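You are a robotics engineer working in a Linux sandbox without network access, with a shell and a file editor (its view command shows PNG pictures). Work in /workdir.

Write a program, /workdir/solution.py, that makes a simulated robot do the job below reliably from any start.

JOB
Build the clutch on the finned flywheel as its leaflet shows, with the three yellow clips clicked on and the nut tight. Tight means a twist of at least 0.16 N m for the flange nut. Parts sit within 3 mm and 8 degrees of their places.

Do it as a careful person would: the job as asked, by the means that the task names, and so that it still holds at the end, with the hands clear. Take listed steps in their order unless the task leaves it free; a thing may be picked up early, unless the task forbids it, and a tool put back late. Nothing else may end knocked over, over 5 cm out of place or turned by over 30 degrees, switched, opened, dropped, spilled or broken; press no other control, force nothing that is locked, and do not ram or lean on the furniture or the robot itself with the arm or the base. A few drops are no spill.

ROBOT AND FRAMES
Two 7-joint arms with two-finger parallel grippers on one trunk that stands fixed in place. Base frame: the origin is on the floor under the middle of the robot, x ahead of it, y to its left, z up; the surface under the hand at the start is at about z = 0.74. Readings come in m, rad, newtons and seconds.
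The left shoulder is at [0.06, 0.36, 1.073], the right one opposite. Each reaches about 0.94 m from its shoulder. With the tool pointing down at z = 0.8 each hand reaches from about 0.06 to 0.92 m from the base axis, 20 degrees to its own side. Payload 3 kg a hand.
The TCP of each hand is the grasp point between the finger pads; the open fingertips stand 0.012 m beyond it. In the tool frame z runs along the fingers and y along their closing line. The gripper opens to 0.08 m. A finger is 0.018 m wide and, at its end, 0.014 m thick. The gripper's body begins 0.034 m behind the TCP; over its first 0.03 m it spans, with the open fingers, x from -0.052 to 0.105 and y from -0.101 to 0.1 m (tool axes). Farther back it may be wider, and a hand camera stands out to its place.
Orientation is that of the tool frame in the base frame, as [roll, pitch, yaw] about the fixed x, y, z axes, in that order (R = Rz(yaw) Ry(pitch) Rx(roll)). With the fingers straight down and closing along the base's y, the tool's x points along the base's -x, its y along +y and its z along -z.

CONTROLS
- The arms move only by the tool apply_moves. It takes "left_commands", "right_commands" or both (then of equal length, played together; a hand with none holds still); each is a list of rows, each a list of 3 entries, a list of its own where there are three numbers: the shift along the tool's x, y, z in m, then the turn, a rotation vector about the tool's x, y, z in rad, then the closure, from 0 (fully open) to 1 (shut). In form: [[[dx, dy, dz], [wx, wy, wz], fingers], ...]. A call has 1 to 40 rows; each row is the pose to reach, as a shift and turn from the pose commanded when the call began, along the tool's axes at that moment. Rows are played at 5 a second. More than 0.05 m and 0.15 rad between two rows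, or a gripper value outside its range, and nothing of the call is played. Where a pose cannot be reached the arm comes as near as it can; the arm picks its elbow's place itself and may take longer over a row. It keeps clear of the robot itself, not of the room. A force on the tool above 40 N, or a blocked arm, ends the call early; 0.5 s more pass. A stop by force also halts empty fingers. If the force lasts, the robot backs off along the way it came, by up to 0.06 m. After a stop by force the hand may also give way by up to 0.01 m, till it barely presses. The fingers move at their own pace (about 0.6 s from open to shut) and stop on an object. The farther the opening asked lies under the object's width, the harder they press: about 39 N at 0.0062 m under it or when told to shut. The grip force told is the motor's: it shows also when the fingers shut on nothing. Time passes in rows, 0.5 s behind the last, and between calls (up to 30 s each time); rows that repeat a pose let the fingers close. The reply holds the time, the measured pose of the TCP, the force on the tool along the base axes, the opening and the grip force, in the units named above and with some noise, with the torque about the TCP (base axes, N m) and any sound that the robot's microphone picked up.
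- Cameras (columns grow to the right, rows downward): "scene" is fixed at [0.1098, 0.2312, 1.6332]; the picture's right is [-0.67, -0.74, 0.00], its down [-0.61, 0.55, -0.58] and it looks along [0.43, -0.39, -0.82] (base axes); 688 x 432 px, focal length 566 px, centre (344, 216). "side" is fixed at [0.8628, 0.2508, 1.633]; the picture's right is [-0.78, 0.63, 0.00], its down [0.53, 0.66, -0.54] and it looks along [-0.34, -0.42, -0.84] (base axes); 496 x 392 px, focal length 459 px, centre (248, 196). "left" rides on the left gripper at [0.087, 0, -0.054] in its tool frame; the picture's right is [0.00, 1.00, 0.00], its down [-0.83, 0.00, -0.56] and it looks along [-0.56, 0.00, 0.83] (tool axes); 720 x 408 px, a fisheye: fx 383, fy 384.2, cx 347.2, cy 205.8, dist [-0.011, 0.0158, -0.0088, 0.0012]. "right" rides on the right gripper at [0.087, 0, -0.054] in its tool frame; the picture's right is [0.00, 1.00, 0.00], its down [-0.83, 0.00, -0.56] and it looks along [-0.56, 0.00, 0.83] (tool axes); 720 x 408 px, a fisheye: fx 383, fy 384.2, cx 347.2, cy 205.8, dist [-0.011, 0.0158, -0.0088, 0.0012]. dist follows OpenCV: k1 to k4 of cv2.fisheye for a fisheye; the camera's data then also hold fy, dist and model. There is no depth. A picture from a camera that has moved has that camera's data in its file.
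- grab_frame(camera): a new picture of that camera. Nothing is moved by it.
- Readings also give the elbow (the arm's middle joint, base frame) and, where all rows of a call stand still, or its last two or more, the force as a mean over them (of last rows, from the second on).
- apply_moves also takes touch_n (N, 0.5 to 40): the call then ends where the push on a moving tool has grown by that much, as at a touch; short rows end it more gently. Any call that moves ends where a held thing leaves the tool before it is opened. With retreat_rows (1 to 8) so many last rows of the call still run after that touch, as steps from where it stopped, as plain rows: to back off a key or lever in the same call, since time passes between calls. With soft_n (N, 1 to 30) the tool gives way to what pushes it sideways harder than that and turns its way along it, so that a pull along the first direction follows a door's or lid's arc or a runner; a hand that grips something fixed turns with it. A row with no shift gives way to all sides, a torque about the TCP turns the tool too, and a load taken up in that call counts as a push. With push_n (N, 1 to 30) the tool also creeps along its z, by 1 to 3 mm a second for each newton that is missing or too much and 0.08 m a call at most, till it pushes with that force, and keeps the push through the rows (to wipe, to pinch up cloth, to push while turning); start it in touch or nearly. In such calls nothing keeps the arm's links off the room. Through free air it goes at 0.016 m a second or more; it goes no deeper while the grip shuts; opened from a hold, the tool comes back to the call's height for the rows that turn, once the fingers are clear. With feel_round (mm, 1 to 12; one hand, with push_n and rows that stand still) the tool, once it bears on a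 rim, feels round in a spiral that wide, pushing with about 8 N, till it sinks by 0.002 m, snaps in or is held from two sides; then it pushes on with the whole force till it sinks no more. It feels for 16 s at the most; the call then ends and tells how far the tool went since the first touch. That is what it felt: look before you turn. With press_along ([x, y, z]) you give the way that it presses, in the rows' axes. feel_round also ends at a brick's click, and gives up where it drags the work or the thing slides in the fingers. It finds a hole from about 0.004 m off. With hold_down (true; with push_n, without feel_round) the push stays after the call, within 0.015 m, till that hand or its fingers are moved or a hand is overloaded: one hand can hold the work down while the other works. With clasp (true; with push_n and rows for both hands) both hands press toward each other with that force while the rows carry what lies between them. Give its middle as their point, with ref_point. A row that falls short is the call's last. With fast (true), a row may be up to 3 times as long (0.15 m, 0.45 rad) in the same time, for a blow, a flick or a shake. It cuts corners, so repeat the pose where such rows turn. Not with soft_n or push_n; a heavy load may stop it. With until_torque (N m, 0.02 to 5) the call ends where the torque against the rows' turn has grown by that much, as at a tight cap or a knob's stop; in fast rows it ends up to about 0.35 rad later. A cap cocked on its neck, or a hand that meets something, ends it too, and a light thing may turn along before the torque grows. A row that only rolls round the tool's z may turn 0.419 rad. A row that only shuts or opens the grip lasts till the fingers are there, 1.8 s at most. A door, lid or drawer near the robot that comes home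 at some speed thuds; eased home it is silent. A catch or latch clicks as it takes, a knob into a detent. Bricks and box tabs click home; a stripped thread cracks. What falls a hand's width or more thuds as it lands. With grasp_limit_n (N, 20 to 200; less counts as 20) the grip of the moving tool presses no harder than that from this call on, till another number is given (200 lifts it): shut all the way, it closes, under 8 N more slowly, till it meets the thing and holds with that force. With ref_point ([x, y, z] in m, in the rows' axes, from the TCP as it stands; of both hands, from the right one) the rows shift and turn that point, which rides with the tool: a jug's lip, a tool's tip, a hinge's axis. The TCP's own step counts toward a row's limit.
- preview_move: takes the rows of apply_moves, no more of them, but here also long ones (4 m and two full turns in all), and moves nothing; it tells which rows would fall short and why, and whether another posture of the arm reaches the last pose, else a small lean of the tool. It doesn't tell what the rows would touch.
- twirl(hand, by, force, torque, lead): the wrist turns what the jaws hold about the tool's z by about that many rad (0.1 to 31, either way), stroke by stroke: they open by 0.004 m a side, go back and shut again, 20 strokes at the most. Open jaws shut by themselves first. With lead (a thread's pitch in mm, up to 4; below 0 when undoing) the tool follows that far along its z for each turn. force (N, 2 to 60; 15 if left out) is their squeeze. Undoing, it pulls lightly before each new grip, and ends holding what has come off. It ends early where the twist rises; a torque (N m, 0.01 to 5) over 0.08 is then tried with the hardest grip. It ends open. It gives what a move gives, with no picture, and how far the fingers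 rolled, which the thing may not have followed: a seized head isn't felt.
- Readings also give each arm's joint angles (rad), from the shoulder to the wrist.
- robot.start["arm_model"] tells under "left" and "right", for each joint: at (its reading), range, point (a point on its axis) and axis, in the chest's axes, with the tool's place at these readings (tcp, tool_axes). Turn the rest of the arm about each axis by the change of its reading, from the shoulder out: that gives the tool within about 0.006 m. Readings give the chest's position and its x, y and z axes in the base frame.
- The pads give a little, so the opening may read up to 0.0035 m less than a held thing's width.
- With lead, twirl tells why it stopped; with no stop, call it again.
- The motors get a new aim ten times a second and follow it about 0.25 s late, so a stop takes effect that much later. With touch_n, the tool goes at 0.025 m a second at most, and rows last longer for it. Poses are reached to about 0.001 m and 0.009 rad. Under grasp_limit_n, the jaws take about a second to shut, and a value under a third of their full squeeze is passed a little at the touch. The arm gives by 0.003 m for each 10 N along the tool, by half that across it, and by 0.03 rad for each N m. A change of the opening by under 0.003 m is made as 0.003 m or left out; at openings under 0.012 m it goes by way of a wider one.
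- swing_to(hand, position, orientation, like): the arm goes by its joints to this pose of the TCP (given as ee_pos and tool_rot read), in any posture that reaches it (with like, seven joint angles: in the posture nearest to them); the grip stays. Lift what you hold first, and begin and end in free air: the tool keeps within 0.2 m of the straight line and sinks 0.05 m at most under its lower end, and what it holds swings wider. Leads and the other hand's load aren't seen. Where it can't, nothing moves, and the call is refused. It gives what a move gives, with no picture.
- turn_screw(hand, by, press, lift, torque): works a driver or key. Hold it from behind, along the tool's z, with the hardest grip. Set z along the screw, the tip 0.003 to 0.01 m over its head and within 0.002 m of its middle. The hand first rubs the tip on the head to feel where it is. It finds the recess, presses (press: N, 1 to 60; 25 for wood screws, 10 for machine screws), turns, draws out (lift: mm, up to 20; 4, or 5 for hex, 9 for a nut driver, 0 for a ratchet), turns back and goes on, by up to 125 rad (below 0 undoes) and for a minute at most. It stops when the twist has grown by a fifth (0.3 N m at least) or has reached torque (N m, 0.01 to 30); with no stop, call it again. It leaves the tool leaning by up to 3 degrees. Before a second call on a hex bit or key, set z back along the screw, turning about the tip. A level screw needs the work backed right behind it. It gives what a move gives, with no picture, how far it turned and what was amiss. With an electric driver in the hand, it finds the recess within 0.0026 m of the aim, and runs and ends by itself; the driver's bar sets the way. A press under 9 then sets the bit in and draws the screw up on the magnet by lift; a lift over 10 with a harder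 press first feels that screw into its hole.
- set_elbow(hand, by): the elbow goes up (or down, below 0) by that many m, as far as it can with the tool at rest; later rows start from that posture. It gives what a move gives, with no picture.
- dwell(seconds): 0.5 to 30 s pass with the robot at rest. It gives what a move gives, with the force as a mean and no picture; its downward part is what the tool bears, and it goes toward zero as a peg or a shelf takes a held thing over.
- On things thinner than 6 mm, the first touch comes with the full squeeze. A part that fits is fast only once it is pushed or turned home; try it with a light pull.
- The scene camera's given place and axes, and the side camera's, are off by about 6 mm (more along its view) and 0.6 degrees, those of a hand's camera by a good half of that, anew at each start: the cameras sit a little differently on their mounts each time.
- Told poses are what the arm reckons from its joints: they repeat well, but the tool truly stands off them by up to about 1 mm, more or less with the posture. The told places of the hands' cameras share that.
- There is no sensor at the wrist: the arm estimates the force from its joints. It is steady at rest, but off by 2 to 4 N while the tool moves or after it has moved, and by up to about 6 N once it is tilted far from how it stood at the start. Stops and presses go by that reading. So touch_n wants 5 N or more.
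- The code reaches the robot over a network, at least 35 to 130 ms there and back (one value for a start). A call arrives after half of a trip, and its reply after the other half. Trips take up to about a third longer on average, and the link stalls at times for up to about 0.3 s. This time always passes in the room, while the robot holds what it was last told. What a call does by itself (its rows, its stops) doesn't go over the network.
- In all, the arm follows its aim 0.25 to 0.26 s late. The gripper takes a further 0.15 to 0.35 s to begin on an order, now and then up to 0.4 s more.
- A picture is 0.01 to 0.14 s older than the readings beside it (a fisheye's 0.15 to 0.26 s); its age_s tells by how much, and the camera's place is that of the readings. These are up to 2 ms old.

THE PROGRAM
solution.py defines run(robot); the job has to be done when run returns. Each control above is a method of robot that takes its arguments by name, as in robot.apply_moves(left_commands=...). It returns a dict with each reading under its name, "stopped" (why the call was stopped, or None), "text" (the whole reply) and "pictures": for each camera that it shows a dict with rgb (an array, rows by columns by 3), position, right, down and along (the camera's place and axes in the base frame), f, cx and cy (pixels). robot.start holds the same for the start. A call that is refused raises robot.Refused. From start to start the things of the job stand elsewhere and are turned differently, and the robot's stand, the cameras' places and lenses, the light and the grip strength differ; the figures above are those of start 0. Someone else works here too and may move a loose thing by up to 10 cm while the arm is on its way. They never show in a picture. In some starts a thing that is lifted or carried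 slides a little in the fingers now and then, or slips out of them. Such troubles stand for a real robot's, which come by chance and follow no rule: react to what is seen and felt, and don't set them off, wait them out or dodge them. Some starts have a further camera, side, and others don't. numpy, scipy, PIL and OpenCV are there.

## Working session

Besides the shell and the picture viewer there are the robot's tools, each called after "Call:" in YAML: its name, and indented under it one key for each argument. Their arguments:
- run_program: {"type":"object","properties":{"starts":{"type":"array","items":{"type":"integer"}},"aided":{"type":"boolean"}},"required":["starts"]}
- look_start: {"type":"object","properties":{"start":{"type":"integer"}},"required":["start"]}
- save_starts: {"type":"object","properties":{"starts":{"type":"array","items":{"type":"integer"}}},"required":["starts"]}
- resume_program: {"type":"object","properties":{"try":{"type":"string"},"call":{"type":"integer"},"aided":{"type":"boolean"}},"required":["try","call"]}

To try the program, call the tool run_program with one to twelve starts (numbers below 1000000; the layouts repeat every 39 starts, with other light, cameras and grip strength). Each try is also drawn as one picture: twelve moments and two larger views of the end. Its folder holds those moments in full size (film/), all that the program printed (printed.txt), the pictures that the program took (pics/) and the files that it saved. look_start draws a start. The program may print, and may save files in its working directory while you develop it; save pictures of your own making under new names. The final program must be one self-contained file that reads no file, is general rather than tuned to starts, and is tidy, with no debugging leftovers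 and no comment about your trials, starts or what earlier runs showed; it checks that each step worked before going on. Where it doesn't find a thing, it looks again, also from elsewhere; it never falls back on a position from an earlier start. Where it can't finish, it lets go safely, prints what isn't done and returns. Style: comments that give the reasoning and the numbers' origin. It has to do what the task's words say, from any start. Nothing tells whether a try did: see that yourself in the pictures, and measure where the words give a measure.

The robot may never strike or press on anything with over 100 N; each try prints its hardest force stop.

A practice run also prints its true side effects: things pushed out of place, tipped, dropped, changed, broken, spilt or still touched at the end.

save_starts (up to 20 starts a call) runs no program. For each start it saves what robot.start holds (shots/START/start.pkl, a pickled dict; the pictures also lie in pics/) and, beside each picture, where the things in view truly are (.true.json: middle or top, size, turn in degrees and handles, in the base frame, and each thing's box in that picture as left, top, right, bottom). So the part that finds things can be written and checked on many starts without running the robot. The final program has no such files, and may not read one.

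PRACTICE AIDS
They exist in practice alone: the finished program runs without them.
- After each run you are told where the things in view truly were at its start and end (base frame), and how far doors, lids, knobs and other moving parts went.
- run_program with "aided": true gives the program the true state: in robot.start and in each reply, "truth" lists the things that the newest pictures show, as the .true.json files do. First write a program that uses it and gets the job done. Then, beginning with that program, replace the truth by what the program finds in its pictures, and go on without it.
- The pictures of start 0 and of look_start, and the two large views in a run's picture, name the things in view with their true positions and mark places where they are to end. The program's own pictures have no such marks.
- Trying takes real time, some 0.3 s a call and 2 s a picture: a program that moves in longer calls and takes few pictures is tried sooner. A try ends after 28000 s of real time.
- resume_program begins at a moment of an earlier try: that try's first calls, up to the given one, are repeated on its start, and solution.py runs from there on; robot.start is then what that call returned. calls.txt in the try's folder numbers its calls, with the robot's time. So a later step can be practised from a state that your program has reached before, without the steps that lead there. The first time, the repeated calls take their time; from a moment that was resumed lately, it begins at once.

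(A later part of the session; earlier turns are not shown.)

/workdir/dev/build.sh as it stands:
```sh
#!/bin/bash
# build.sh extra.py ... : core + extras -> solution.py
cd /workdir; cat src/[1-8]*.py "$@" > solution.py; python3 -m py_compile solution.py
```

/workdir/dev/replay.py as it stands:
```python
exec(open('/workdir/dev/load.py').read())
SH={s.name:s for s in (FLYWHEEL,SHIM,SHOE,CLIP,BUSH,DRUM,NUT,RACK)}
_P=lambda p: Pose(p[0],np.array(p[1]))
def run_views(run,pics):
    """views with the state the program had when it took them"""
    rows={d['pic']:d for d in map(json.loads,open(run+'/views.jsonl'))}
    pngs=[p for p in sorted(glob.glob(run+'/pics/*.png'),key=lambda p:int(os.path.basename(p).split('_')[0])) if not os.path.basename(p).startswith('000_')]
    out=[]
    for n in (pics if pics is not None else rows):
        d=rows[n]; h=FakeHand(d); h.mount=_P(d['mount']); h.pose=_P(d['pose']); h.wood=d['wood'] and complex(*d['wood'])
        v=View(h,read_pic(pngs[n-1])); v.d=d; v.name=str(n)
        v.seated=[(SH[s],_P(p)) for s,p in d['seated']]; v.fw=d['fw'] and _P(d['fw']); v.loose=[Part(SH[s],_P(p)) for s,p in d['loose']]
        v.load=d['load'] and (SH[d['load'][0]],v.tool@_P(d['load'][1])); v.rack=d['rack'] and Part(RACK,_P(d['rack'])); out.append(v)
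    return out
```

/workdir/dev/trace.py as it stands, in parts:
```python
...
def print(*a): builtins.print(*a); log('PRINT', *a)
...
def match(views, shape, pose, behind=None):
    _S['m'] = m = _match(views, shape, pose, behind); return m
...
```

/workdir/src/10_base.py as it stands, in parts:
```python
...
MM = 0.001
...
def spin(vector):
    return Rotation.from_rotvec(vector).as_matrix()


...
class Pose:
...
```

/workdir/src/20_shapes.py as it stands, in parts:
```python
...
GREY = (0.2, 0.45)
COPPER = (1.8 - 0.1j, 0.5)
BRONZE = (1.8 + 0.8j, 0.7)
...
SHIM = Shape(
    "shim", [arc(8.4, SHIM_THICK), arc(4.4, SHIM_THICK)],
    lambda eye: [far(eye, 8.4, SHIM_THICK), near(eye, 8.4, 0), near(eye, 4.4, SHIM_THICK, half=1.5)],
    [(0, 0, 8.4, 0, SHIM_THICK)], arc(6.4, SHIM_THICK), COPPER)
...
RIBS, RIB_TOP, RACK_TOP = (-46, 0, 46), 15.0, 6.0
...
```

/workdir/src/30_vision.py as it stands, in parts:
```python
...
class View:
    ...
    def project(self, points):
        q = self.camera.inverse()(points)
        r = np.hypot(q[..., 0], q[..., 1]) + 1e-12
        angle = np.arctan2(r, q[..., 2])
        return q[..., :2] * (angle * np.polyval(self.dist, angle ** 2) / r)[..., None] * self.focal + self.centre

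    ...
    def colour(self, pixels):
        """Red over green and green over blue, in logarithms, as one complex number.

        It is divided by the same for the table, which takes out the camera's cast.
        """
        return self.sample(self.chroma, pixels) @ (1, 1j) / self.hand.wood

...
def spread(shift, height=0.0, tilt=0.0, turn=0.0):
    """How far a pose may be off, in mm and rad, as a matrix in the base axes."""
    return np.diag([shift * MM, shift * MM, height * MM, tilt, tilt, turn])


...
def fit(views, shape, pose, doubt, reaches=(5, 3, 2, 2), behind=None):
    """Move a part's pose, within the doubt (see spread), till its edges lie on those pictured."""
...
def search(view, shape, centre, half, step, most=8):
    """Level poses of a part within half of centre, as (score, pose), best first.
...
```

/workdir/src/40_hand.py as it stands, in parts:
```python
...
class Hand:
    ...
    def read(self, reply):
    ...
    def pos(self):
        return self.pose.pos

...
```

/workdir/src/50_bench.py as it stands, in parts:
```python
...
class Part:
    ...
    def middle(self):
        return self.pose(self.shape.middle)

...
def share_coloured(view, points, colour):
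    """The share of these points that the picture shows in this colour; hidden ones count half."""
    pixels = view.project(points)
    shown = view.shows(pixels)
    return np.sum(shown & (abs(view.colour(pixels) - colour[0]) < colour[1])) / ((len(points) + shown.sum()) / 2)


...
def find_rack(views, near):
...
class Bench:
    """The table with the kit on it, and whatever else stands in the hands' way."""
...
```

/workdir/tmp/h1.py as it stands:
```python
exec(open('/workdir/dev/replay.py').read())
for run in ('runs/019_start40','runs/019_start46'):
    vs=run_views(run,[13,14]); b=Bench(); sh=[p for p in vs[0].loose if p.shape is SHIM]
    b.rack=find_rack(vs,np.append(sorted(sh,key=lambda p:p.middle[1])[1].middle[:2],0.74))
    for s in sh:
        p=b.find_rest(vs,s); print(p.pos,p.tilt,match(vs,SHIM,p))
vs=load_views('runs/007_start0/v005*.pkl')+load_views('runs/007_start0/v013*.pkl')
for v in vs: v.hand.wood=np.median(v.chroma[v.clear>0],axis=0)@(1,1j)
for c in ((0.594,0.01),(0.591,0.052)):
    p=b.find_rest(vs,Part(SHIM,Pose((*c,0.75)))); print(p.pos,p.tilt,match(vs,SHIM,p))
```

```bash
cd /workdir; ls runs/020_start0; cat dev/draw.py; cat > tmp/h2.py <<'E'
exec(open('/workdir/dev/replay.py').read())
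run='runs/019_start40'
vs=run_views(run,[13,14]); b=Bench(); sh=[p for p in vs[0].loose if p.shape is SHIM]
b.rack=find_rack(vs,np.append(sorted(sh,key=lambda p:p.middle[1])[1].middle[:2],0.74))
print([ (t['name'],t['centre'],t['tilt']) for t in vs[0].d['truth'] if 'shim' in t['name']])
for shim in sh:
    print('shim',shim.middle)
    for height, tilt in ((0, 0), (RACK_TOP, 0), (RIB_TOP, 0), (10.5, 0.6), (10.5, -0.6)):
        centre = np.append(shim.middle[:2], b.level + height * MM)
        for sc, pose in search(vs[0], SHIM, centre, 0.015, 0.4 * MM, 2):
            pose = Pose(pose.pos, spin(tilt * b.rack.pose.axes[:, 1]))
            p=fit(vs, SHIM, pose, spread(3, 0.5, 0.1 * bool(tilt))); p.pos[2]=centre[2]
            q=fit(vs,SHIM,p,spread(1,1))
            print(height,tilt,round(sc,2),p.pos,q.pos,round(match(vs,SHIM,q),2),[share_coloured(v,p(SHIM.skin),COPPER) for v in vs], np.median(vs[0].colour(vs[0].project(p(SHIM.skin)))))
E
python3 tmp/h2.py
```

```text
calls.txt
film
film.png
pics
printed.txt
solution.py
def dev_draw(view,items,centre=None,half=110,sc=3,tag=''):
    rgb=np.clip(np.exp(view.image)-12,0,255)
    im=(255*(rgb[:,:,::-1]/255.)**0.7).astype(np.uint8)
    if centre is None: x0=y0=0; W,H=im.shape[1]*sc,im.shape[0]*sc
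    else:
        u=view.project(np.array([centre]))[0]; x0,y0=int(u[0]-half),int(u[1]-half); W=H=2*half*sc
    im=cv2.warpAffine(im,np.array([[sc,0,-x0*sc],[0,sc,-y0*sc]],float),(int(W),int(H)),flags=cv2.INTER_CUBIC)
    for it in items:
        e=it if isinstance(it,np.ndarray) else visible_edges(view,*it)
        if not len(e): continue
        g=view.misses(e,2)[0]
        for q,gg in zip(view.project(e[:,:3]),g):
            cv2.circle(im,(int(round((q[0]-x0)*sc*16)),int(round((q[1]-y0)*sc*16))),16,(0,255,0) if abs(gg)<1 else (0,0,255),-1,cv2.LINE_AA,4)
    cv2.putText(im,tag,(3,14),0,0.5,(0,255,255),1)
    return im
def dev_sheet(path,ims,cols):
    ims=list(ims)
    while len(ims)%cols: ims.append(np.zeros_like(ims[0]))
    cv2.imwrite(path,np.vstack([np.hstack(ims[i:i+cols]) for i in range(0,len(ims),cols)]))
[('copper shim', [0.595, 0.086, 0.756], 0), ('copper shim', [0.595, 0.055, 0.747], 0), ('copper shim', [0.595, -0.006, 0.756], 0)]
shim [0.5955 0.0878 0.751 ]
0 0 0.47 [0.6017 0.0835 0.74  ] [0.6016 0.0835 0.7405] 0.51 [np.float64(0.9615384615384616), np.float64(0.7307692307692307)] (2.186088781085043-0.23267805922669899j)
6.0 0 0.55 [0.5984 0.0839 0.746 ] [0.5983 0.084  0.7466] 0.53 [np.float64(0.9230769230769231), np.float64(0.8846153846153846)] (2.2191007301469043-0.19356696136469714j)
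15.0 0 0.66 [0.5951 0.0864 0.755 ] [0.5954 0.0864 0.7541] 0.88 [np.float64(0.8846153846153846), np.float64(1.0)] (2.225639066928153-0.2075449301183213j)
10.5 0.6 0.62 [0.5966 0.0851 0.7505] [0.5966 0.0851 0.7509] 0.59 [np.float64(0.9615384615384616), np.float64(1.0)] (2.212436168194303-0.21141064054544872j)
10.5 -0.6 0.62 [0.5968 0.0871 0.7505] [0.5967 0.0872 0.7508] 0.63 [np.float64(1.0), np.float64(1.0)] (2.1874373296751495-0.24403361428512677j)
shim [ 0.5979 -0.0096  0.751 ]
0 0 0.5 [ 0.6018 -0.0183  0.74  ] [ 0.6017 -0.0185  0.74  ] 0.54 [np.float64(0.9230769230769231), np.float64(0.6538461538461539)] (2.2008636824741994-0.19109904876527806j)
6.0 0 0.56 [ 0.5989 -0.013   0.746 ] [ 0.599  -0.0127  0.7465] 0.62 [np.float64(0.9615384615384616), np.float64(1.0)] (2.215977048522183-0.2099278426532895j)
15.0 0 0.57 [ 0.5949 -0.0054  0.755 ] [ 0.5951 -0.0057  0.7541] 0.87 [np.float64(0.9615384615384616), np.float64(1.0)] (2.198560331297908-0.15848400329524612j)
10.5 0.6 0.58 [ 0.5963 -0.0068  0.7505] [ 0.5961 -0.0067  0.7508] 0.5 [np.float64(0.9615384615384616), np.float64(1.0)] (2.1592838921698774-0.2194502051330901j)
10.5 -0.6 0.58 [ 0.5968 -0.0082  0.7505] [ 0.5968 -0.0082  0.7507] 0.45 [np.float64(0.9230769230769231), np.float64(0.8846153846153846)] (1.9993646868397774-0.1113245100957137j)
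shim [0.5945 0.0521 0.751 ]
0 0 0.44 [0.5976 0.0537 0.74  ] [0.5967 0.0548 0.7426] 0.78 [np.float64(0.38461538461538464), np.float64(1.0)] (2.3093599979438793-0.26089461265630454j)
6.0 0 0.5 [0.5954 0.0557 0.746 ] [0.5957 0.0556 0.7449] 0.9 [np.float64(0.38461538461538464), np.float64(1.0)] (2.354798844168696-0.2188072751640453j)
15.0 0 0.47 [0.5921 0.0599 0.755 ] [0.5922 0.0598 0.7544] 0.49 [np.float64(0.4230769230769231), np.float64(0.6153846153846154)] (2.2915442383094797-0.2152901993015489j)
10.5 0.6 0.5 [0.5942 0.0568 0.7505] [0.5942 0.0568 0.7505] 0.65 [np.float64(0.5769230769230769), np.float64(0.9230769230769231)] (2.233549768183024-0.2617811242126015j)
10.5 -0.6 0.5 [0.5936 0.0587 0.7505] [0.5936 0.0589 0.7511] 0.51 [np.float64(0.6538461538461539), np.float64(1.0)] (2.2151435272064233-0.22000003821874825j)
```

```bash
cd /workdir; sed -i 's/^COPPER = (1.8 - 0.1j, 0.5)/COPPER = (2.05 - 0.15j, 0.73)/' src/20_shapes.py; python3 tmp/h1.py; dev/build.sh dev/trace.py; cat runs/020_start0/calls.txt | tail -3; cat runs/020_start0/printed.txt | tail
```

```text
[0.5951 0.0864 0.755 ] 0.0 0.8076923076923077
[ 0.5949 -0.0054  0.755 ] 0.0 0.782051282051282
[0.5954 0.0557 0.746 ] 0.0 0.7435897435897436
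[0.5951 0.0846 0.755 ] 0.0 0.7307692307692307
[0.601  0.0082 0.746 ] 0.0 0.7948717948717948
[0.595 0.039 0.755] 0.0 0.7051282051282052
[0.594  0.0111 0.746 ] 0.0 0.7435897435897436
[0.5915 0.0518 0.7505] 0.7266312998096666 0.7692307692307693
25 69.3 s set_elbow
26 71.5 s apply_moves
27 72.6 s dwell
mv t54.2 [451.1 150.2 869.7] yaw 0.20 sw 6 [ 1.07  0.55 -0.17  1.86  0.13  0.75  0.63] 
mv t57.2 [698.8 -51.5 869.3] yaw 0.20 sw 10 [ 0.63  0.74 -0.22  1.52  0.2   0.9   0.14] 
mv t59.8 [ 719.3 -300.4  870.1] yaw 0.20 sw 11 [ 0.35  0.61 -0.29  1.76  0.23  0.8  -0.25] 
elbow up t60.6 [ 719.2 -300.4  870. ] yaw 0.20 sw 11 [ 0.35  0.61 -0.29  1.76  0.23  0.8  -0.25] 
elbow up t61.5 [ 719.3 -300.4  870. ] yaw 0.20 sw 11 [ 0.35  0.61 -0.29  1.76  0.23  0.8  -0.25] 
mv t64.1 [ 500.  -150.7  870.5] yaw 0.20 sw 3 [ 0.73  0.18 -0.28  2.44  0.1   0.52  0.17] 
mixed t68.5 [ 520.1 -149.6  870.4] yaw 2.00 sw 0 [ 0.46  0.22 -0.03  2.38 -0.    0.55 -1.57] 
elbow up t69.3 [ 520.1 -149.5  870.4] yaw 2.00 sw 0 [ 0.46  0.22 -0.03  2.38 -0.    0.55 -1.57] 
mv t71.5 [ 700.3 -149.2  869.2] yaw 2.00 sw 2 [ 0.37  0.62 -0.06  1.71  0.06  0.82 -1.72] 
['stopped', 'text', 't', 'left_ee_pos', 'left_tool_rot', 'left_contact_force', 'left_mean force', 'left_torque', 'left_opening', 'left_grasp_force', 'left_joint angles', 'left_elbow', 'right_ee_pos', 'right_tool_rot', 'right_contact_force', 'right_mean force', 'right_torque', 'right_opening', 'right_grasp_force', 'right_joint angles', 'right_elbow', 'chest position', 'chest axes', 'truth', 'pictures']
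```

Call:
run_program:
  starts: [40,46]
  aided: true

```text
start 40: the program ran to its end; ended at 0 s after 0 calls; force stops 0; side effects: none; picture: runs/021_start40/film.png
truly, at the start (base frame, m): finned flywheel middle [0.654, -0.105, 0.776], turned -93.0 degrees; copper shim middle [0.595, 0.086, 0.756], turned -90.0 degrees; clutch shoe middle [0.747, 0.217, 0.746], turned 99.0 degrees; copper shim middle [0.595, 0.055, 0.747], turned -96.0 degrees; clutch shoe middle [0.511, 0.212, 0.746], turned -80.0 degrees; copper shim middle [0.595, -0.006, 0.756], turned -90.0 degrees; clutch shoe middle [0.659, 0.135, 0.746], turned 180.0 degrees; bronze bush middle [0.722, 0.05, 0.756], turned 17.0 degrees; clutch drum middle [0.472, -0.265, 0.76], turned -170.0 degrees; pivot clip middle [0.767, -0.072, 0.744], turned -21.0 degrees; pivot clip middle [0.598, -0.218, 0.744], turned -59.0 degrees; pivot clip middle [0.527, -0.176, 0.744], turned -166.0 degrees; flange nut middle [0.774, -0.212, 0.747], turned 44.0 degrees; valve cap middle [0.595, 0.281, 0.751], turned -90.0 degrees; valve cap middle [0.595, 0.353, 0.751], turned -90.0 degrees; inlet strainer middle [0.68, 0.32, 0.766], turned -90.0 degrees
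truly, at the end (base frame, m): finned flywheel middle [0.654, -0.105, 0.776], turned -93.0 degrees; copper shim middle [0.595, 0.086, 0.756], turned -90.0 degrees; clutch shoe middle [0.747, 0.217, 0.746], turned 99.0 degrees; copper shim middle [0.595, 0.055, 0.747], turned -96.0 degrees; clutch shoe middle [0.511, 0.212, 0.746], turned -80.0 degrees; copper shim middle [0.595, -0.006, 0.756], turned -90.0 degrees; clutch shoe middle [0.659, 0.135, 0.746], turned 180.0 degrees; bronze bush middle [0.722, 0.05, 0.756], turned 17.0 degrees; clutch drum middle [0.472, -0.265, 0.76], turned -170.0 degrees; pivot clip middle [0.767, -0.072, 0.744], turned -21.0 degrees; pivot clip middle [0.598, -0.218, 0.744], turned -59.0 degrees; pivot clip middle [0.527, -0.176, 0.744], turned -166.0 degrees; flange nut middle [0.774, -0.212, 0.747], turned 44.0 degrees; valve cap middle [0.595, 0.281, 0.751], turned -90.0 degrees; valve cap middle [0.595, 0.353, 0.751], turned -90.0 degrees; inlet strainer middle [0.68, 0.32, 0.766], turned -90.0 degrees
olution.py", line 1121, in survey
    self.use(hand)
    ~~~~~~~~^^^^^^
  File "solution.py", line 1115, in use
    self.park(other)
    ~~~~~~~~~^^^^^^^
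  File "solution.py", line 1110, in park
    self.travel(hand, pos, 0.0)
    ~~~~~~~~~~~^^^^^^^^^^^^^^^^
  File "solution.py", line 1098, in travel
    for stance in self.route(hand, end):
                  ~~~~~~~~~~^^^^^^^^^^^
  File "solution.py", line 1080, in route
    routes = [[end]] * (abs(end[1] - hand.yaw) < 0.6)
             ~~~~~~~~^~~~~~~~~~~~~~~~~~~~~~~~~~~~~~~~
TypeError: can't multiply sequence by non-int of type 'numpy.bool'

start 46: the program ran to its end; ended at 0 s after 0 calls; force stops 0; side effects: none; picture: runs/021_start46/film.png
truly, at the start (base frame, m): finned flywheel middle [0.633, -0.13, 0.776], turned 68.0 degrees; copper shim middle [0.595, 0.086, 0.756], turned -90.0 degrees; clutch shoe middle [0.744, -0.19, 0.746], turned 17.0 degrees; copper shim middle [0.595, 0.04, 0.756], turned -90.0 degrees; clutch shoe middle [0.718, 0.03, 0.746], turned 56.0 degrees; copper shim middle [0.601, 0.009, 0.747], turned -87.0 degrees; clutch shoe middle [0.613, 0.123, 0.746], turned -139.0 degrees; bronze bush middle [0.533, -0.113, 0.756], turned 19.0 degrees; clutch drum middle [0.691, -0.358, 0.76], turned -113.0 degrees; pivot clip middle [0.629, -0.237, 0.744], turned 54.0 degrees; pivot clip middle [0.454, -0.258, 0.744], turned 152.0 degrees; pivot clip middle [0.55, -0.277, 0.744], turned -138.0 degrees; flange nut middle [0.48, -0.002, 0.747], turned -44.0 degrees; valve cap middle [0.595, 0.281, 0.751], turned -90.0 degrees; valve cap middle [0.595, 0.353, 0.751], turned -90.0 degrees; inlet strainer middle [0.68, 0.32, 0.766], turned -90.0 degrees
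truly, at the end (base frame, m): finned flywheel middle [0.633, -0.13, 0.776], turned 68.0 degrees; copper shim middle [0.595, 0.086, 0.756], turned -90.0 degrees; clutch shoe middle [0.744, -0.19, 0.746], turned 17.0 degrees; copper shim middle [0.595, 0.04, 0.756], turned -90.0 degrees; clutch shoe middle [0.718, 0.03, 0.746], turned 56.0 degrees; copper shim middle [0.601, 0.009, 0.747], turned -87.0 degrees; clutch shoe middle [0.613, 0.123, 0.746], turned -139.0 degrees; bronze bush middle [0.533, -0.113, 0.756], turned 19.0 degrees; clutch drum middle [0.691, -0.358, 0.76], turned -113.0 degrees; pivot clip middle [0.629, -0.237, 0.744], turned 54.0 degrees; pivot clip middle [0.454, -0.258, 0.744], turned 152.0 degrees; pivot clip middle [0.55, -0.277, 0.744], turned -138.0 degrees; flange nut middle [0.48, -0.002, 0.747], turned -44.0 degrees; valve cap middle [0.595, 0.281, 0.751], turned -90.0 degrees; valve cap middle [0.595, 0.353, 0.751], turned -90.0 degrees; inlet strainer middle [0.68, 0.32, 0.766], turned -90.0 degrees
olution.py", line 1121, in survey
    self.use(hand)
    ~~~~~~~~^^^^^^
  File "solution.py", line 1115, in use
    self.park(other)
    ~~~~~~~~~^^^^^^^
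  File "solution.py", line 1110, in park
    self.travel(hand, pos, 0.0)
    ~~~~~~~~~~~^^^^^^^^^^^^^^^^
  File "solution.py", line 1098, in travel
    for stance in self.route(hand, end):
                  ~~~~~~~~~~^^^^^^^^^^^
  File "solution.py", line 1080, in route
    routes = [[end]] * (abs(end[1] - hand.yaw) < 0.6)
             ~~~~~~~~^~~~~~~~~~~~~~~~~~~~~~~~~~~~~~~~
TypeError: can't multiply sequence by non-int of type 'numpy.bool'
```

```bash
cd /workdir; python3 - <<'E'
p='src/70_job.py'; s=open(p).read()
s=s.replace("routes = [[end]] * (abs(end[1] - hand.yaw) < 0.6)","routes = [[end]] if abs(end[1] - hand.yaw) < 0.6 else []")
open(p,'w').write(s)
E
dev/build.sh dev/trace.py; grep -n "\] \* (" src/*.py
```

```text
src/20_shapes.py:35:    points = a + np.linspace(0.15, 0.85, count)[:, None] * (b - a)
src/20_shapes.py:194:        np.c_[seat(shape.solids[:, :3] * (1, 1, 0))[:, :2], shape.solids[:, 2], shape.solids[:, 3:] + seat.pos[2]]
src/30_vision.py:50:        return q[..., :2] * (angle * np.polyval(self.dist, angle ** 2) / r)[..., None] * self.focal + self.centre
src/30_vision.py:89:        across = along[:, ::-1] * (1, -1)
src/30_vision.py:225:    inward = along[:, ::-1] * (-1, 1) / np.linalg.norm(along, axis=1, keepdims=True)
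```

Call:
run_program:
  starts: [40,46]
  aided: true

```text
start 40: the program ran to its end; ended at 515 s after 411 calls; force stops 0; side effects: none; picture: runs/022_start40/film.png
truly, at the start (base frame, m): finned flywheel middle [0.654, -0.105, 0.776], turned -93.0 degrees; copper shim middle [0.595, 0.086, 0.756], turned -90.0 degrees; clutch shoe middle [0.747, 0.217, 0.746], turned 99.0 degrees; copper shim middle [0.595, 0.055, 0.747], turned -96.0 degrees; clutch shoe middle [0.511, 0.212, 0.746], turned -80.0 degrees; copper shim middle [0.595, -0.006, 0.756], turned -90.0 degrees; clutch shoe middle [0.659, 0.135, 0.746], turned 180.0 degrees; bronze bush middle [0.722, 0.05, 0.756], turned 17.0 degrees; clutch drum middle [0.472, -0.265, 0.76], turned -170.0 degrees; pivot clip middle [0.767, -0.072, 0.744], turned -21.0 degrees; pivot clip middle [0.598, -0.218, 0.744], turned -59.0 degrees; pivot clip middle [0.527, -0.176, 0.744], turned -166.0 degrees; flange nut middle [0.774, -0.212, 0.747], turned 44.0 degrees; valve cap middle [0.595, 0.281, 0.751], turned -90.0 degrees; valve cap middle [0.595, 0.353, 0.751], turned -90.0 degrees; inlet strainer middle [0.68, 0.32, 0.766], turned -90.0 degrees
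truly, at the end (base frame, m): finned flywheel middle [0.654, -0.106, 0.776], turned -94.0 degrees; copper shim middle [0.595, 0.086, 0.756], turned -90.0 degrees; clutch shoe middle [0.747, 0.217, 0.746], turned 99.0 degrees; copper shim middle [0.595, 0.055, 0.747], turned -96.0 degrees; clutch shoe middle [0.511, 0.212, 0.746], turned -80.0 degrees; copper shim middle [0.615, -0.1, 0.761], turned -131.0 degrees; clutch shoe middle [0.659, 0.135, 0.746], turned 180.0 degrees; bronze bush middle [0.722, 0.05, 0.756], turned 17.0 degrees; clutch drum middle [0.472, -0.265, 0.76], turned -170.0 degrees; pivot clip middle [0.767, -0.072, 0.744], turned -21.0 degrees; pivot clip middle [0.598, -0.218, 0.744], turned -59.0 degrees; pivot clip middle [0.527, -0.176, 0.744], turned -166.0 degrees; flange nut middle [0.774, -0.212, 0.747], turned 44.0 degrees; valve cap middle [0.595, 0.353, 0.751], turned -90.0 degrees; valve cap middle [0.595, 0.425, 0.751], turned -90.0 degrees; valve cap middle [0.595, 0.281, 0.751], turned -90.0 degrees
Setback 1: the shim did not go onto its pin.
Setback 2: stopped in row 9 (right hand): the arm was blocked (forearm on something outside); the commanded pose is now the measured one.
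Setback 3: the shim did not go onto its pin.
Setback 4: stopped in row 10 (right hand): the arm was blocked; the commanded pose is now the measured one.
Setback 5: stopped in row 4 (right hand): the arm was blocked (forearm on something outside); the commanded pose is now the measured one.
Setback 6: the shim has left the fingers.
Setback 7: stopped in row 10 (right hand): the arm was blocked; the commanded pose is now the measured one.
Setback 8: stopped in row 2 (right hand): the arm was blocked; the commanded pose is now the measured one.
Setback 9: stopped in row 3 (right hand): the arm was blocked; the commanded pose is now the measured one.
Setback 10: stopped in row 2 (right hand): the arm was blocked; the commanded pose is now the measured one.
Setback 11: the shim did not go onto its pin.
Setback 12: the shim has left the fingers.
Setback 13: stopped in row 10 (right hand): the arm was blocked; the commanded pose is now the measured one.
Setback 14: the shim has left the fingers.
Given up, as the shim has left the fingers. Not done: 3 x shim, 3 x shoe, 3 x clip, 1 x bush, 1 x drum, 1 x nut.
^^
  File "solution.py", line 1110, in park
    self.travel(hand, pos, 0.0)
    ~~~~~~~~~~~^^^^^^^^^^^^^^^^
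  File "solution.py", line 1104, in travel
    self.go(hand, *stance, pace=0.028 if hand.load else 0.036, rest=2 * (stance is end))
    ~~~~~~~^^^^^^^^^^^^^^^^^^^^^^^^^^^^^^^^^^^^^^^^^^^^^^^^^^^^^^^^^^^^^^^^^^^^^^^^^^^^^
  File "solution.py", line 1057, in go
    self.check(hand)
    ~~~~~~~~~~^^^^^^
  File "solution.py", line 1064, in check
    raise Trouble(hand.stopped)
<run_path>.Trouble: stopped in row 13 (right hand): the arm was blocked; the commanded pose is now the measured one

start 46: the program ran to its end; ended at 799 s after 633 calls; force stops 1, the hardest at 62 N; side effects: none; picture: runs/022_start46/film.png
truly, at the start (base frame, m): finned flywheel middle [0.633, -0.13, 0.776], turned 68.0 degrees; copper shim middle [0.595, 0.086, 0.756], turned -90.0 degrees; clutch shoe middle [0.744, -0.19, 0.746], turned 17.0 degrees; copper shim middle [0.595, 0.04, 0.756], turned -90.0 degrees; clutch shoe middle [0.718, 0.03, 0.746], turned 56.0 degrees; copper shim middle [0.601, 0.009, 0.747], turned -87.0 degrees; clutch shoe middle [0.613, 0.123, 0.746], turned -139.0 degrees; bronze bush middle [0.533, -0.113, 0.756], turned 19.0 degrees; clutch drum middle [0.691, -0.358, 0.76], turned -113.0 degrees; pivot clip middle [0.629, -0.237, 0.744], turned 54.0 degrees; pivot clip middle [0.454, -0.258, 0.744], turned 152.0 degrees; pivot clip middle [0.55, -0.277, 0.744], turned -138.0 degrees; flange nut middle [0.48, -0.002, 0.747], turned -44.0 degrees; valve cap middle [0.595, 0.281, 0.751], turned -90.0 degrees; valve cap middle [0.595, 0.353, 0.751], turned -90.0 degrees; inlet strainer middle [0.68, 0.32, 0.766], turned -90.0 degrees
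truly, at the end (base frame, m): finned flywheel middle [0.632, -0.131, 0.776], turned 68.0 degrees; copper shim middle [0.541, -0.179, 0.741], turned -173.0 degrees; clutch shoe middle [0.744, -0.19, 0.746], turned 17.0 degrees; copper shim middle [0.652, -0.115, 0.761], turned 153.0 degrees; clutch shoe middle [0.718, 0.03, 0.746], turned 56.0 degrees; copper shim middle [0.628, -0.083, 0.761], turned -19.0 degrees; clutch shoe middle [0.613, 0.123, 0.746], turned -139.0 degrees; bronze bush middle [0.533, -0.113, 0.756], turned 19.0 degrees; clutch drum middle [0.691, -0.358, 0.76], turned -113.0 degrees; pivot clip middle [0.629, -0.237, 0.744], turned 54.0 degrees; pivot clip middle [0.454, -0.258, 0.744], turned 152.0 degrees; pivot clip middle [0.55, -0.277, 0.744], turned -138.0 degrees; flange nut middle [0.48, -0.002, 0.747], turned -44.0 degrees; valve cap middle [0.595, 0.353, 0.751], turned -90.0 degrees; valve cap middle [0.595, 0.425, 0.751], turned -90.0 degrees; valve cap middle [0.595, 0.281, 0.751], turned -90.0 degrees
Setback 1: the shim has left the fingers.
Setback 2: stopped in row 10 (right hand): the arm was blocked (forearm on something outside); the commanded pose is now the measured one.
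Setback 3: the shim did not go onto its pin.
Setback 4: stopped in row 7 (right hand): the arm was blocked (forearm on something outside); the commanded pose is now the measured one.
Setback 5: stopped in row 3 (right hand): the arm was blocked (forearm on something outside); the commanded pose is now the measured one.
Setback 6: stopped in row 3 (right hand): the arm was blocked; the commanded pose is now the measured one.
Setback 7: the shim did not go onto its pin.
Setback 8: stopped in row 7 (right hand): the force on the tool passed its limit at 62 N (the readings are from after the stop); the commanded pose is now the measured one.
Setback 9: the shim did not go onto its pin.
Setback 10: the shim has left the fingers.
Setback 11: the shim did not go onto its pin.
Setback 12: the shim did not go onto its pin.
Setback 13: the shim has left the fingers.
Setback 14: the shim did not go onto its pin.
Given up, as the shim did not go onto its pin. Not done: 2 x shim, 3 x shoe, 3 x clip, 1 x bush, 1 x drum, 1 x nut.
```

```bash
cd /workdir; grep -n "" runs/022_start40/log.txt | sed -n 1,190p | cut -c1-200
```

```text
1:   0     0  prepare 
2:   0     0   survey 
3:   1     2    . r [ 329.9 -380.3  309.8] o79.9 F [-0.3, -0.5, 0.4] Tz -0.04  
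4:   2     3    . l [487.9 198.2 268.7] o79.9 F [-1.4, -0.5, 0.1] Tz 0.13  
5:   3     5    . l [369.9 170.  249.6] o79.9 F [-1.0, -0.2, 0.8] Tz 0.02  
6:   4     5    look -> pic 1 yaw 0.00 lean 0.00 elbow [-0.01  0.37  1.39]
7:   5     7    . l [510. 170. 250.] o79.9 F [-2.5, -2.2, 2.6] Tz -0.07  
8:   6     7    look -> pic 2 yaw 0.00 lean 0.00 elbow [0.11 0.33 1.39]
9:   7     8    . l [640.1 169.4 250.8] o79.9 F [-2.1, 1.4, -0.5] Tz 0.13  
10:   8     8    look -> pic 3 yaw 0.00 lean 0.00 elbow [0.22 0.32 1.36]
11:   9    10    . l [769.5 169.8 249.6] o79.9 F [-2.2, -0.1, 0.8] Tz 0.19  
12:  10    10    look -> pic 4 yaw 0.00 lean 0.00 elbow [0.31 0.3  1.27]
13:  11    14    . l [330.7 381.1 308.7] o79.9 F [-2.2, -0.5, 2.9] Tz 0.22  
14:  12    15    . r [ 330.2 -380.2  309.8] o79.9 F [1.0, 0.1, -1.8] Tz -0.06  
15:  13    17    . r [ 369.6 -350.   249.9] o79.9 F [-0.9, -1.1, 0.6] Tz -0.1  
16:  14    17    look -> pic 5 yaw 0.00 lean 0.00 elbow [-0.07 -0.36  1.37]
17:  15    19    . r [ 510.5 -351.   249.8] o79.9 F [-1.4, 0.0, 1.0] Tz -0.17  
18:  16    19    look -> pic 6 yaw 0.00 lean 0.00 elbow [ 0.08 -0.36  1.4 ]
19:  17    21    . r [ 639.2 -350.4  250.2] o79.9 F [-3.0, -0.6, -0.5] Tz -0.07  
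20:  18    21    look -> pic 7 yaw 0.00 lean 0.00 elbow [ 0.2  -0.36  1.37]
21:  19    22    . r [ 770.2 -350.1  250.7] o79.9 F [-1.7, -0.2, -1.2] Tz 0.0  
22:  20    22    look -> pic 8 yaw 0.00 lean 0.00 elbow [ 0.3  -0.36  1.29]
23:  21    25    . r [770.6 -89.9 249.4] o79.9 F [0.2, -1.0, 0.1] Tz -0.2  
24:  22    25    look -> pic 9 yaw 0.00 lean 0.00 elbow [ 0.32 -0.27  1.24]
25:  23    27    . r [639.1 -90.1 249.8] o79.9 F [0.6, -0.7, -0.7] Tz -0.02  
26:  24    27    look -> pic 10 yaw 0.00 lean 0.00 elbow [ 0.23 -0.29  1.34]
27:  25    28    . r [510.6 -90.5 249.7] o79.9 F [0.7, 0.1, -0.4] Tz -0.07  
28:  26    28    look -> pic 11 yaw 0.00 lean 0.00 elbow [ 0.14 -0.31  1.39]
29:  27    30    . r [369.8 -89.9 250.2] o79.9 F [0.8, -0.5, -1.7] Tz -0.17  
30:  28    30    look -> pic 12 yaw 0.00 lean 0.00 elbow [ 0.04 -0.35  1.4 ]
31:  28    30   survey -> fw [ 653.2 -105.4    0. ] y118.0 t0.00; drum [ 470. -264.]; bush [722.  50.]; shoe [746. 217.]; shoe [512. 210.]; shoe [658. 134.]; nut [ 772. -213.]; clip [ 597. -217.]; cli
32:  29    38    . r [369.8 -89.6 250.4] o79.9 F [-0.9, -0.3, -1.3] Tz -0.04  
33:  30    41    . r [573.4  83.1 128.7] o79.9 F [0.6, -1.8, -0.4] Tz -0.08  
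34:  31    41    look -> pic 13 yaw 0.66 lean 0.00 elbow [ 0.26 -0.21  1.28]
35:  32    42    . r [616.2  28.4 130.7] o79.9 F [0.0, -1.0, -0.3] Tz -0.1  
36:  33    42    look -> pic 14 yaw 0.66 lean 0.00 elbow [ 0.28 -0.23  1.28]
37:  33    42    find_rest -> [595.2  -5.6  15. ] y0.0 t0.00 m0.86 TRUTH-est [-0. -0.  0.] tilt 0
38:  33    42    find_rest -> [595.4  55.4   6. ] y0.0 t0.00 m0.77 TRUTH-est [-0. -0.  0.] tilt 0
39:  33    42    find_rest -> [594.9  86.2  15. ] y0.0 t0.00 m0.88 TRUTH-est [ 0. -0.  0.] tilt 0
40:  33    42   look_at_shims -> [594.5  40.2  -0.1] y90.1 t0.00
41:  34    46   . r [616.2  28.4 130.6] o79.9 F [0.0, -1.2, -0.1] Tz -0.11  
42:  35    47   . r [666.5 -98.  140.8] o79.9 F [-2.1, 1.7, -0.1] Tz -0.1  
43:  36    47   look -> pic 15 yaw 0.49 lean 0.00 elbow [ 0.28 -0.27  1.3 ]
44:  36    47   locate -> flywheel [ 653.6 -105.5    0. ] y116.6 t0.00 m0.85 TRUTH-est [ 0.  0. -0.] tilt 0
45:  37    49   . r [666.9 -97.7 141.1] o79.9 F [-0.9, -0.5, -1.4] Tz -0.07  
46:  38    50   . r [ 663.  -118.1   99.1] o79.9 F [-1.3, 0.4, -0.7] Tz 0.02  
47:  39    50   look -> pic 16 yaw -0.91 lean 0.00 elbow [ 0.28 -0.24  1.28]
48:  40    52   . r [ 663.5 -117.6   98.9] o79.9 F [-0.8, -1.3, 0.5] Tz -0.07  
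49:  41    53   . r [ 662.8 -117.6   99.6] o79.9 F [0.3, -0.1, 0.0] Tz 0.0  
50:  42    54   . r [ 663.1 -118.    99.6] o79.9 F [-0.1, -0.5, 0.1] Tz 0.04 {'hand': 'right', 'by': 0.2} ['right hand out of reach, approached as far as the arm can: row 1']
51:  43    55   . r [648.5 -91.6  99.8] o79.9 F [1.4, -1.2, -1.7] Tz -0.01  
52:  44    56   . r [648.2 -91.2  99.5] o79.9 F [0.3, -0.7, -1.0] Tz -0.02 {'hand': 'right', 'by': 0.2} ['right hand out of reach, approached as far as the arm can: row 1']
53:  45    56   look -> pic 17 yaw 1.89 lean 0.00 elbow [ 0.29 -0.26  1.29]
54:  46    58   . r [648.8 -91.4  99.8] o79.9 F [-1.5, 0.6, -0.6] Tz -0.11  
55:  47    59   . r [648.8 -91.3  99.8] o79.9 F [-1.6, 0.6, -0.6] Tz -0.11 {'hand': 'right', 'by': 0.2} ['right hand out of reach, approached as far as the arm can: row 1']
56:  48    60   . r [ 638.4 -107.2  100.4] o79.9 F [-0.1, -1.0, -1.5] Tz 0.01  
57:  49    61   . r [ 638.4 -107.1  100.3] o79.9 F [0.0, -1.0, -1.4] Tz 0.0 {'hand': 'right', 'by': 0.2} ['right hand out of reach, approached as far as the arm can: row 1']
58:  50    61   look -> pic 18 yaw 3.29 lean 0.00 elbow [ 0.3  -0.3   1.29]
59:  50    61  prepare -> right fw [ 653.9 -105.2    0.1] y116.8 t0.00 m0.84 mount [-2.2 -1.1  3.9]
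60:  50    61  mount ======== shim
61:  50    61   examine shim [595.2  -5.6  15. ] y0.0 t0.00 right yaw 3.14 lean 0.00 feel 0
62:  51    63    . r [594.5  -6.4  96.7] o79.9 F [0.3, -0.3, -0.5] Tz -0.11  
63:  52    64    . r [594.4  -6.4  96.5] o79.9 F [0.3, -0.4, -0.4] Tz -0.12 {'hand': 'right', 'by': 0.2} ['right hand out of reach, approached as far as the arm can: row 1']
64:  53    64    look -> pic 19 yaw 3.14 lean 0.00 elbow [ 0.29 -0.26  1.28]
65:  53    64    locate -> shim [595.4  -5.6  15. ] y0.0 t0.00 m0.87 TRUTH-est [-0. -0.  0.] tilt 0
66:  53    64   take shim [595.4  -5.6  15. ] y0.0 t0.00 right yaw 3.14 lean 0.00 feel 0
67:  54    65    . r [594.5  -6.4  96.5] o24.1 F [0.3, -0.4, -0.5] Tz -0.12  
68:  55    67    . r [595.9  -5.5  55.4] o24.1 F [-0.6, 0.4, 1.4] Tz 0.09  
69:  56    67    look -> pic 20 yaw 3.14 lean 0.00 elbow [ 0.3  -0.25  1.26]
70:  57    68    . r [595.8  -5.4  46.5] o24.1 F [0.0, -0.7, 0.3] Tz 0.05  
71:  58    70    . r [596.   -6.1  24.8] o24.1 F [-0.5, 0.2, 0.0] Tz 0.13 {'touch_n': 8} 
72:  59    71    . r [596.   -6.1  24.8] o15.8 F [-0.6, 0.2, 0.0] Tz 0.13  
73:  60    73    . r [595.9  -5.3  40. ] o15.8 F [0.3, -0.1, -2.4] Tz -0.13  
74:  61    73        truth new copper shim [0.595, -0.006, 0.771] -91.0 0
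75:  61    73    look -> pic 21 yaw 3.14 lean 0.00 elbow [ 0.31 -0.25  1.25]
76:  61    73    load shim [ 0.2 -0.1 10.1] shift [ 0.3 -0.1  0.3] tilt 0.02 m0.93 TRUTH-est [-1. -1.  0.] tilt 0
77:  61    73   line_up 
78:  62    74    . r [596.3  -6.5  97. ] o15.8 F [0.5, -1.0, -1.9] Tz -0.14  
79:  63    76    . r [596.5  -6.   96.7] o15.8 F [0.5, -1.1, -1.2] Tz -0.01  
80:  64    77    . r [596.3  -6.5  96.8] o14.9 F [0.6, -0.5, 0.4] Tz -0.08  
81:  65    78    . r [595.5  -5.7  96.8] o14.9 F [-0.3, -0.5, -0.9] Tz -0.03  
82:  66    80    . r [649.1 -97.   96.7] o14.9 F [0.3, 0.7, -0.3] Tz -0.08  
83:  67    80    look -> pic 22 yaw -1.10 lean 0.00 elbow [ 0.25 -0.18  1.27]
84:  67    80    load shim [ 0.6 -0.2 10.3] shift [ 0.4 -0.2  0.2] tilt 0.02 m1.00 TRUTH-est [ 0. -0. -0.] tilt 1
85:  67    80    measure_flywheel -> [ 653.8 -105.2   -0.1] y116.4 t0.00 m0.87
86:  68    81    . r [643.7 -83.8  96.2] o14.9 F [-0.5, -0.8, -0.3] Tz -0.09  
87:  69    82    . r [642.6 -81.6  61.1] o14.9 F [-0.1, -2.0, 0.4] Tz -0.09  
88:  70    84    . r [642.6 -82.6  52.4] o14.9 F [-1.0, 1.2, 1.3] Tz 0.12 {'touch_n': 8} 
89:  71    85    . r [643.4 -83.6  52.8] o14.9 F [-1.8, 1.0, 0.5] Tz 0.08  
90:  72    86    . r [642.7 -82.8  52.6] o14.9 F [-0.8, 0.6, 0.1] Tz 0.04  
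91:  73    86    look -> pic 23 yaw -1.10 lean 0.00 elbow [ 0.26 -0.17  1.25]
92:  73    86    load shim [ 0.6 -0.1 10.3] shift [0.  0.1 0. ] tilt 0.02 m1.00 TRUTH-est [ 1. -1. -0.] tilt 1
93:  73    86    measure_flywheel -> [ 654.3 -106.    -0. ] y116.7 t0.00 m0.68
94:  74    86    . r [643.4 -83.5  52.7] o14.9 F [-1.1, -0.8, -0.6] Tz 0.02  
95:  75    86    look -> pic 24 yaw -1.10 lean 0.00 elbow [ 0.26 -0.17  1.25]
96:  75    86    load shim [ 0.6 -0.1 10.3] shift [-0.  0.  0.] tilt 0.01 m1.00 TRUTH-est [ 1. -1. -0.] tilt 0
97:  75    86    measure_flywheel -> [ 654.2 -106.2   -0. ] y116.5 t0.00 m0.66
98:  76    88    . r [643.6 -83.5  53.8] o14.9 F [-0.5, -0.7, -0.8] Tz -0.02  
99:  77    88    . r [642.8 -84.2  52.8] o14.9 F [0.7, -1.2, 0.0] Tz 0.1  
100:  78    88    look -> pic 25 yaw -1.10 lean 0.00 elbow [ 0.26 -0.17  1.25]
101:  78    88    load shim [ 0.5 -0.1 10.4] shift [-0.1 -0.   0. ] tilt 0.02 m0.96 TRUTH-est [ 0. -1. -0.] tilt 1
102:  78    88    measure_flywheel -> [ 654.2 -105.9    0. ] y116.5 t0.00 m0.64
103:  79    90    . r [643.5 -83.5  52.9] o14.9 F [1.2, -0.3, -0.4] Tz 0.01  
104:  79    90   line_up -> goal [643.2 -83.6  30.4] off [ 0.3  0.1 22.5]
105:  80    91    . r [643.4 -82.8  48.9] o14.9 F [0.7, -0.1, -0.7] Tz 0.1 {'touch_n': 6} ["stopped in row 5 (right hand): the force on the tool changed by as much as was asked; the commanded pose now
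106:  80    91   lower -> 3.8
107:  80    91  PRINT Setback 1: the shim did not go onto its pin.
108:  81    92  . r [642.8 -83.2  96.8] o14.9 F [0.3, -0.4, -1.7] Tz -0.14  
109:  81    92  put_down shim
110:  82    94   . r [643.7 -82.6  96.5] o14.9 F [0.7, -0.2, -0.6] Tz -0.12  
111:  83    95   . r [ 549.8 -101.3   97.2] o14.9 F [-0.1, 0.4, -1.0] Tz -0.05  
112:  84    96   . r [550.4 -99.4  57. ] o14.9 F [-1.6, 0.2, -0.8] Tz -0.05  
113:  85   101   . r [551.  -99.7  12.6] o14.9 F [-0.5, -2.2, 2.1] Tz 0.09 {'touch_n': 6} ["stopped in row 18 (right hand): the force on the tool changed by as much as was asked; the commanded pose no
114:  86   102   . r [551.  -99.6  12.6] o23.8 F [-0.2, -2.0, 1.6] Tz 0.08  
115:  87   104   . r [551.3 -99.8  96.7] o23.8 F [0.0, -0.1, -3.3] Tz -0.1  
116:  87   104  prepare 
117:  87   104   survey 
118:  88   106    . r [ 411.1 -273.6  227.5] o23.8 F [1.4, 0.1, 0.3] Tz 0.03  ['the right forearm leant on something, up to 98 N', 'stopped in row 9 (right hand): the arm was blocked (forearm on somet
119:  88   106  PRINT Setback 2: stopped in row 9 (right hand): the arm was blocked (forearm on something outside); the commanded pose is now the measured one.
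120:  89   107  . r [ 410.5 -274.1  228. ] o23.8 F [-1.6, 0.3, 0.3] Tz -0.03 {'hand': 'right', 'by': 0.2} ['right hand out of reach, approached as far as the arm can: row 1', 'the right forearm leant 
121:  89   107  prepare 
122:  89   107   survey 
123:  90   109    . r [ 329.6 -380.6  310.1] o23.8 F [0.3, -0.6, -1.0] Tz -0.11  
124:  91   110    . r [ 330.1 -380.3  310.2] o23.8 F [0.7, -0.6, -0.7] Tz -0.14 {'hand': 'right', 'by': 0.2} ['right hand out of reach, approached as far as the arm can: row 1']
125:  92   111    . l [331.4 380.5 308.3] o79.9 F [-3.1, -0.2, 1.9] Tz 0.17  
126:  93   114    . l [369.  170.4 250.3] o79.9 F [-3.9, 0.5, 1.0] Tz 0.14  
127:  94   114        truth new copper shim [0.551, -0.1, 0.741] 68.0 0
128:  94   114    look -> pic 26 yaw 0.00 lean 0.00 elbow [-0.02  0.35  1.39]
129:  95   115    . l [510.9 169.9 250.2] o79.9 F [-2.5, -1.1, 1.4] Tz 0.22  
130:  96   115    look -> pic 27 yaw 0.00 lean 0.00 elbow [0.11 0.33 1.39]
131:  97   117    . l [639.7 169.2 250.8] o79.9 F [-1.8, -1.3, 1.6] Tz -0.02  
132:  98   117    look -> pic 28 yaw 0.00 lean 0.00 elbow [0.22 0.33 1.36]
133:  99   119    . l [769.5 170.1 249. ] o79.9 F [-3.2, -0.1, 0.6] Tz 0.11  
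134: 100   119    look -> pic 29 yaw 0.00 lean 0.00 elbow [0.32 0.31 1.27]
135: 101   123    . l [331.1 381.4 310.3] o79.9 F [-2.5, -0.4, -1.4] Tz 0.01  
136: 102   124    . r [ 329.9 -380.3  310.3] o79.9 F [0.2, -2.3, -0.8] Tz -0.1  
137: 103   126    . r [ 369.8 -349.5  249.7] o79.9 F [-1.0, -2.2, 0.2] Tz -0.02  
138: 104   126    look -> pic 30 yaw 0.00 lean 0.00 elbow [-0.07 -0.39  1.37]
139: 105   128    . r [ 510.1 -349.9  250.5] o79.9 F [-0.8, -0.2, -1.1] Tz -0.17  
140: 106   128    look -> pic 31 yaw 0.00 lean 0.00 elbow [ 0.09 -0.37  1.4 ]
141: 107   130    . r [ 640.5 -349.2  250.2] o79.9 F [-1.7, -1.0, -0.7] Tz -0.15  
142: 108   130    look -> pic 32 yaw 0.00 lean 0.00 elbow [ 0.2  -0.35  1.37]
143: 109   131    . r [ 769.3 -350.6  250. ] o79.9 F [-0.6, 0.3, -0.7] Tz -0.1  
144: 110   131    look -> pic 33 yaw 0.00 lean 0.00 elbow [ 0.3  -0.34  1.29]
145: 111   134    . r [770.7 -89.5 250.1] o79.9 F [1.0, -1.0, -0.1] Tz -0.18  
146: 112   134    look -> pic 34 yaw 0.00 lean 0.00 elbow [ 0.32 -0.25  1.24]
147: 113   136    . r [640.  -90.1 250.5] o79.9 F [0.0, -1.5, 0.2] Tz -0.13  
148: 114   136    look -> pic 35 yaw 0.00 lean 0.00 elbow [ 0.23 -0.28  1.34]
149: 115   138    . r [509.9 -90.5 249.4] o79.9 F [2.5, -0.6, -2.5] Tz 0.05  
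150: 116   138    look -> pic 36 yaw 0.00 lean 0.00 elbow [ 0.14 -0.31  1.39]
151: 117   139    . r [369.9 -89.7 250.1] o79.9 F [-0.2, -0.5, -1.0] Tz -0.13  
152: 118   139    look -> pic 37 yaw 0.00 lean 0.00 elbow [ 0.05 -0.37  1.4 ]
153: 118   139   survey -> fw [ 654.  -105.4    0.1] y116.0 t0.00; drum [ 472. -265.]; bush [722.  50.]; shoe [746. 217.]; shoe [512. 210.]; shoe [658. 134.]; nut [ 774. -211.]; clip [ 528. -176.]; cl
154: 119   147    . r [370.7 -89.9 250.1] o79.9 F [-0.6, -1.0, -0.7] Tz 0.05  
155: 120   150    . r [574.   82.6 129. ] o79.9 F [0.1, -1.0, -0.9] Tz -0.07  
156: 121   150    look -> pic 38 yaw 0.66 lean 0.00 elbow [ 0.25 -0.19  1.28]
157: 122   151    . r [616.2  28.7 130.1] o79.9 F [-0.9, -0.5, 0.9] Tz 0.05  
158: 123   151    look -> pic 39 yaw 0.66 lean 0.00 elbow [ 0.26 -0.21  1.28]
159: 123   151    find_rest -> [595.4  55.7   6.1] y0.0 t0.00 m0.69 TRUTH-est [-0. -1.  0.] tilt 0
160: 123   151    find_rest -> [595.   86.4  15.1] y0.0 t0.00 m0.79 TRUTH-est [-0. -0.  0.] tilt 0
161: 124   153    . r [530.3 -68.6 129.6] o79.9 F [0.5, 0.4, -0.4] Tz -0.01  
162: 125   153    look -> pic 40 yaw 0.49 lean 0.00 elbow [ 0.21 -0.26  1.35]
163: 126   154    . r [ 564.4 -130.2  129.7] o79.9 F [0.5, 0.7, -2.5] Tz -0.07  
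164: 127   154    look -> pic 41 yaw 0.49 lean 0.00 elbow [ 0.22 -0.27  1.34]
165: 127   154    find_rest -> [551.7 -99.7   0.1] y0.0 t0.00 m0.85 TRUTH-est [-1. -0.  0.] tilt 0
166: 127   154   look_at_shims -> [594.5  40.2  -0.1] y90.1 t0.00
167: 128   157   . r [ 564.4 -130.2  129.8] o79.9 F [0.3, 0.8, -2.5] Tz -0.07  
168: 129   159   . r [666.7 -98.9 140.2] o79.9 F [-1.3, -1.1, -1.0] Tz -0.02  
169: 130   159   look -> pic 42 yaw 0.49 lean 0.00 elbow [ 0.27 -0.25  1.3 ]
170: 130   159   locate -> flywheel [ 653.7 -105.5    0.1] y116.8 t0.00 m0.85 TRUTH-est [ 0.  0. -0.] tilt 0
171: 130   159  prepare -> right fw [ 653.7 -105.5    0.1] y116.8 t0.00 m0.85 mount [-2.2 -1.1  3.9]
172: 130   159  mount ======== shim
173: 130   159   examine shim [551.7 -99.7   0.1] y0.0 t0.00 right yaw 0.00 lean 0.00 feel 1
174: 131   161    . r [551.8 -99.5  97.2] o79.9 F [0.0, 0.8, -0.3] Tz -0.07  
175: 132   161    look -> pic 43 yaw 0.00 lean 0.00 elbow [ 0.22 -0.24  1.33]
176: 132   161    locate -> shim [551.1 -99.6   0.1] y0.0 t0.00 m0.92 TRUTH-est [-0. -0.  0.] tilt 0
177: 132   161   take shim [551.1 -99.6   0.1] y0.0 t0.00 right yaw 0.00 lean 0.00 feel 1
178: 133   163    . r [551.8 -99.5  97.1] o23.4 F [-0.1, 1.0, -0.5] Tz -0.06  
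179: 134   164    . r [ 551.2 -100.3   41.7] o23.4 F [0.0, 0.2, -1.0] Tz 0.04  
180: 135   164    look -> pic 44 yaw 0.00 lean 0.00 elbow [ 0.25 -0.22  1.3 ]
181: 136   165    . r [550.1 -99.1  34.1] o23.4 F [0.6, -0.4, 0.7] Tz 0.09  
182: 137   167    . r [550.6 -99.8  15.3] o23.4 F [0.8, -0.2, 0.4] Tz 0.06 {'touch_n': 8} 
183: 138   169    . r [550.9 -99.7  12.8] o23.4 F [-0.4, -1.0, 0.5] Tz 0.1 {'touch_n': 5} ["stopped in row 9 (right hand): the force on the tool changed by as much as was asked; the commanded pose now
184: 139   171    . r [550.8 -99.7  12.7] o14.9 F [-0.3, -1.0, 0.0] Tz 0.11  
185: 140   172    . r [ 551.2 -100.    27.3] o14.9 F [-1.4, -0.8, -2.2] Tz -0.19  
186: 141   172        truth new copper shim [0.552, -0.1, 0.756] 68.0 1
187: 141   172    look -> pic 45 yaw -0.00 lean 0.00 elbow [ 0.26 -0.22  1.29]
188: 141   172    load shim [ 0.1 -0.1 12.8] shift [-0.1 -0.1  0.1] tilt 0.02 m0.96 TRUTH-est [1. 0. 1.] tilt 1
189: 141   172   line_up 
190: 142   174    . r [ 551.  -100.1   97.6] o14.9 F [-0.2, -0.8, -0.5] Tz -0.14  
```

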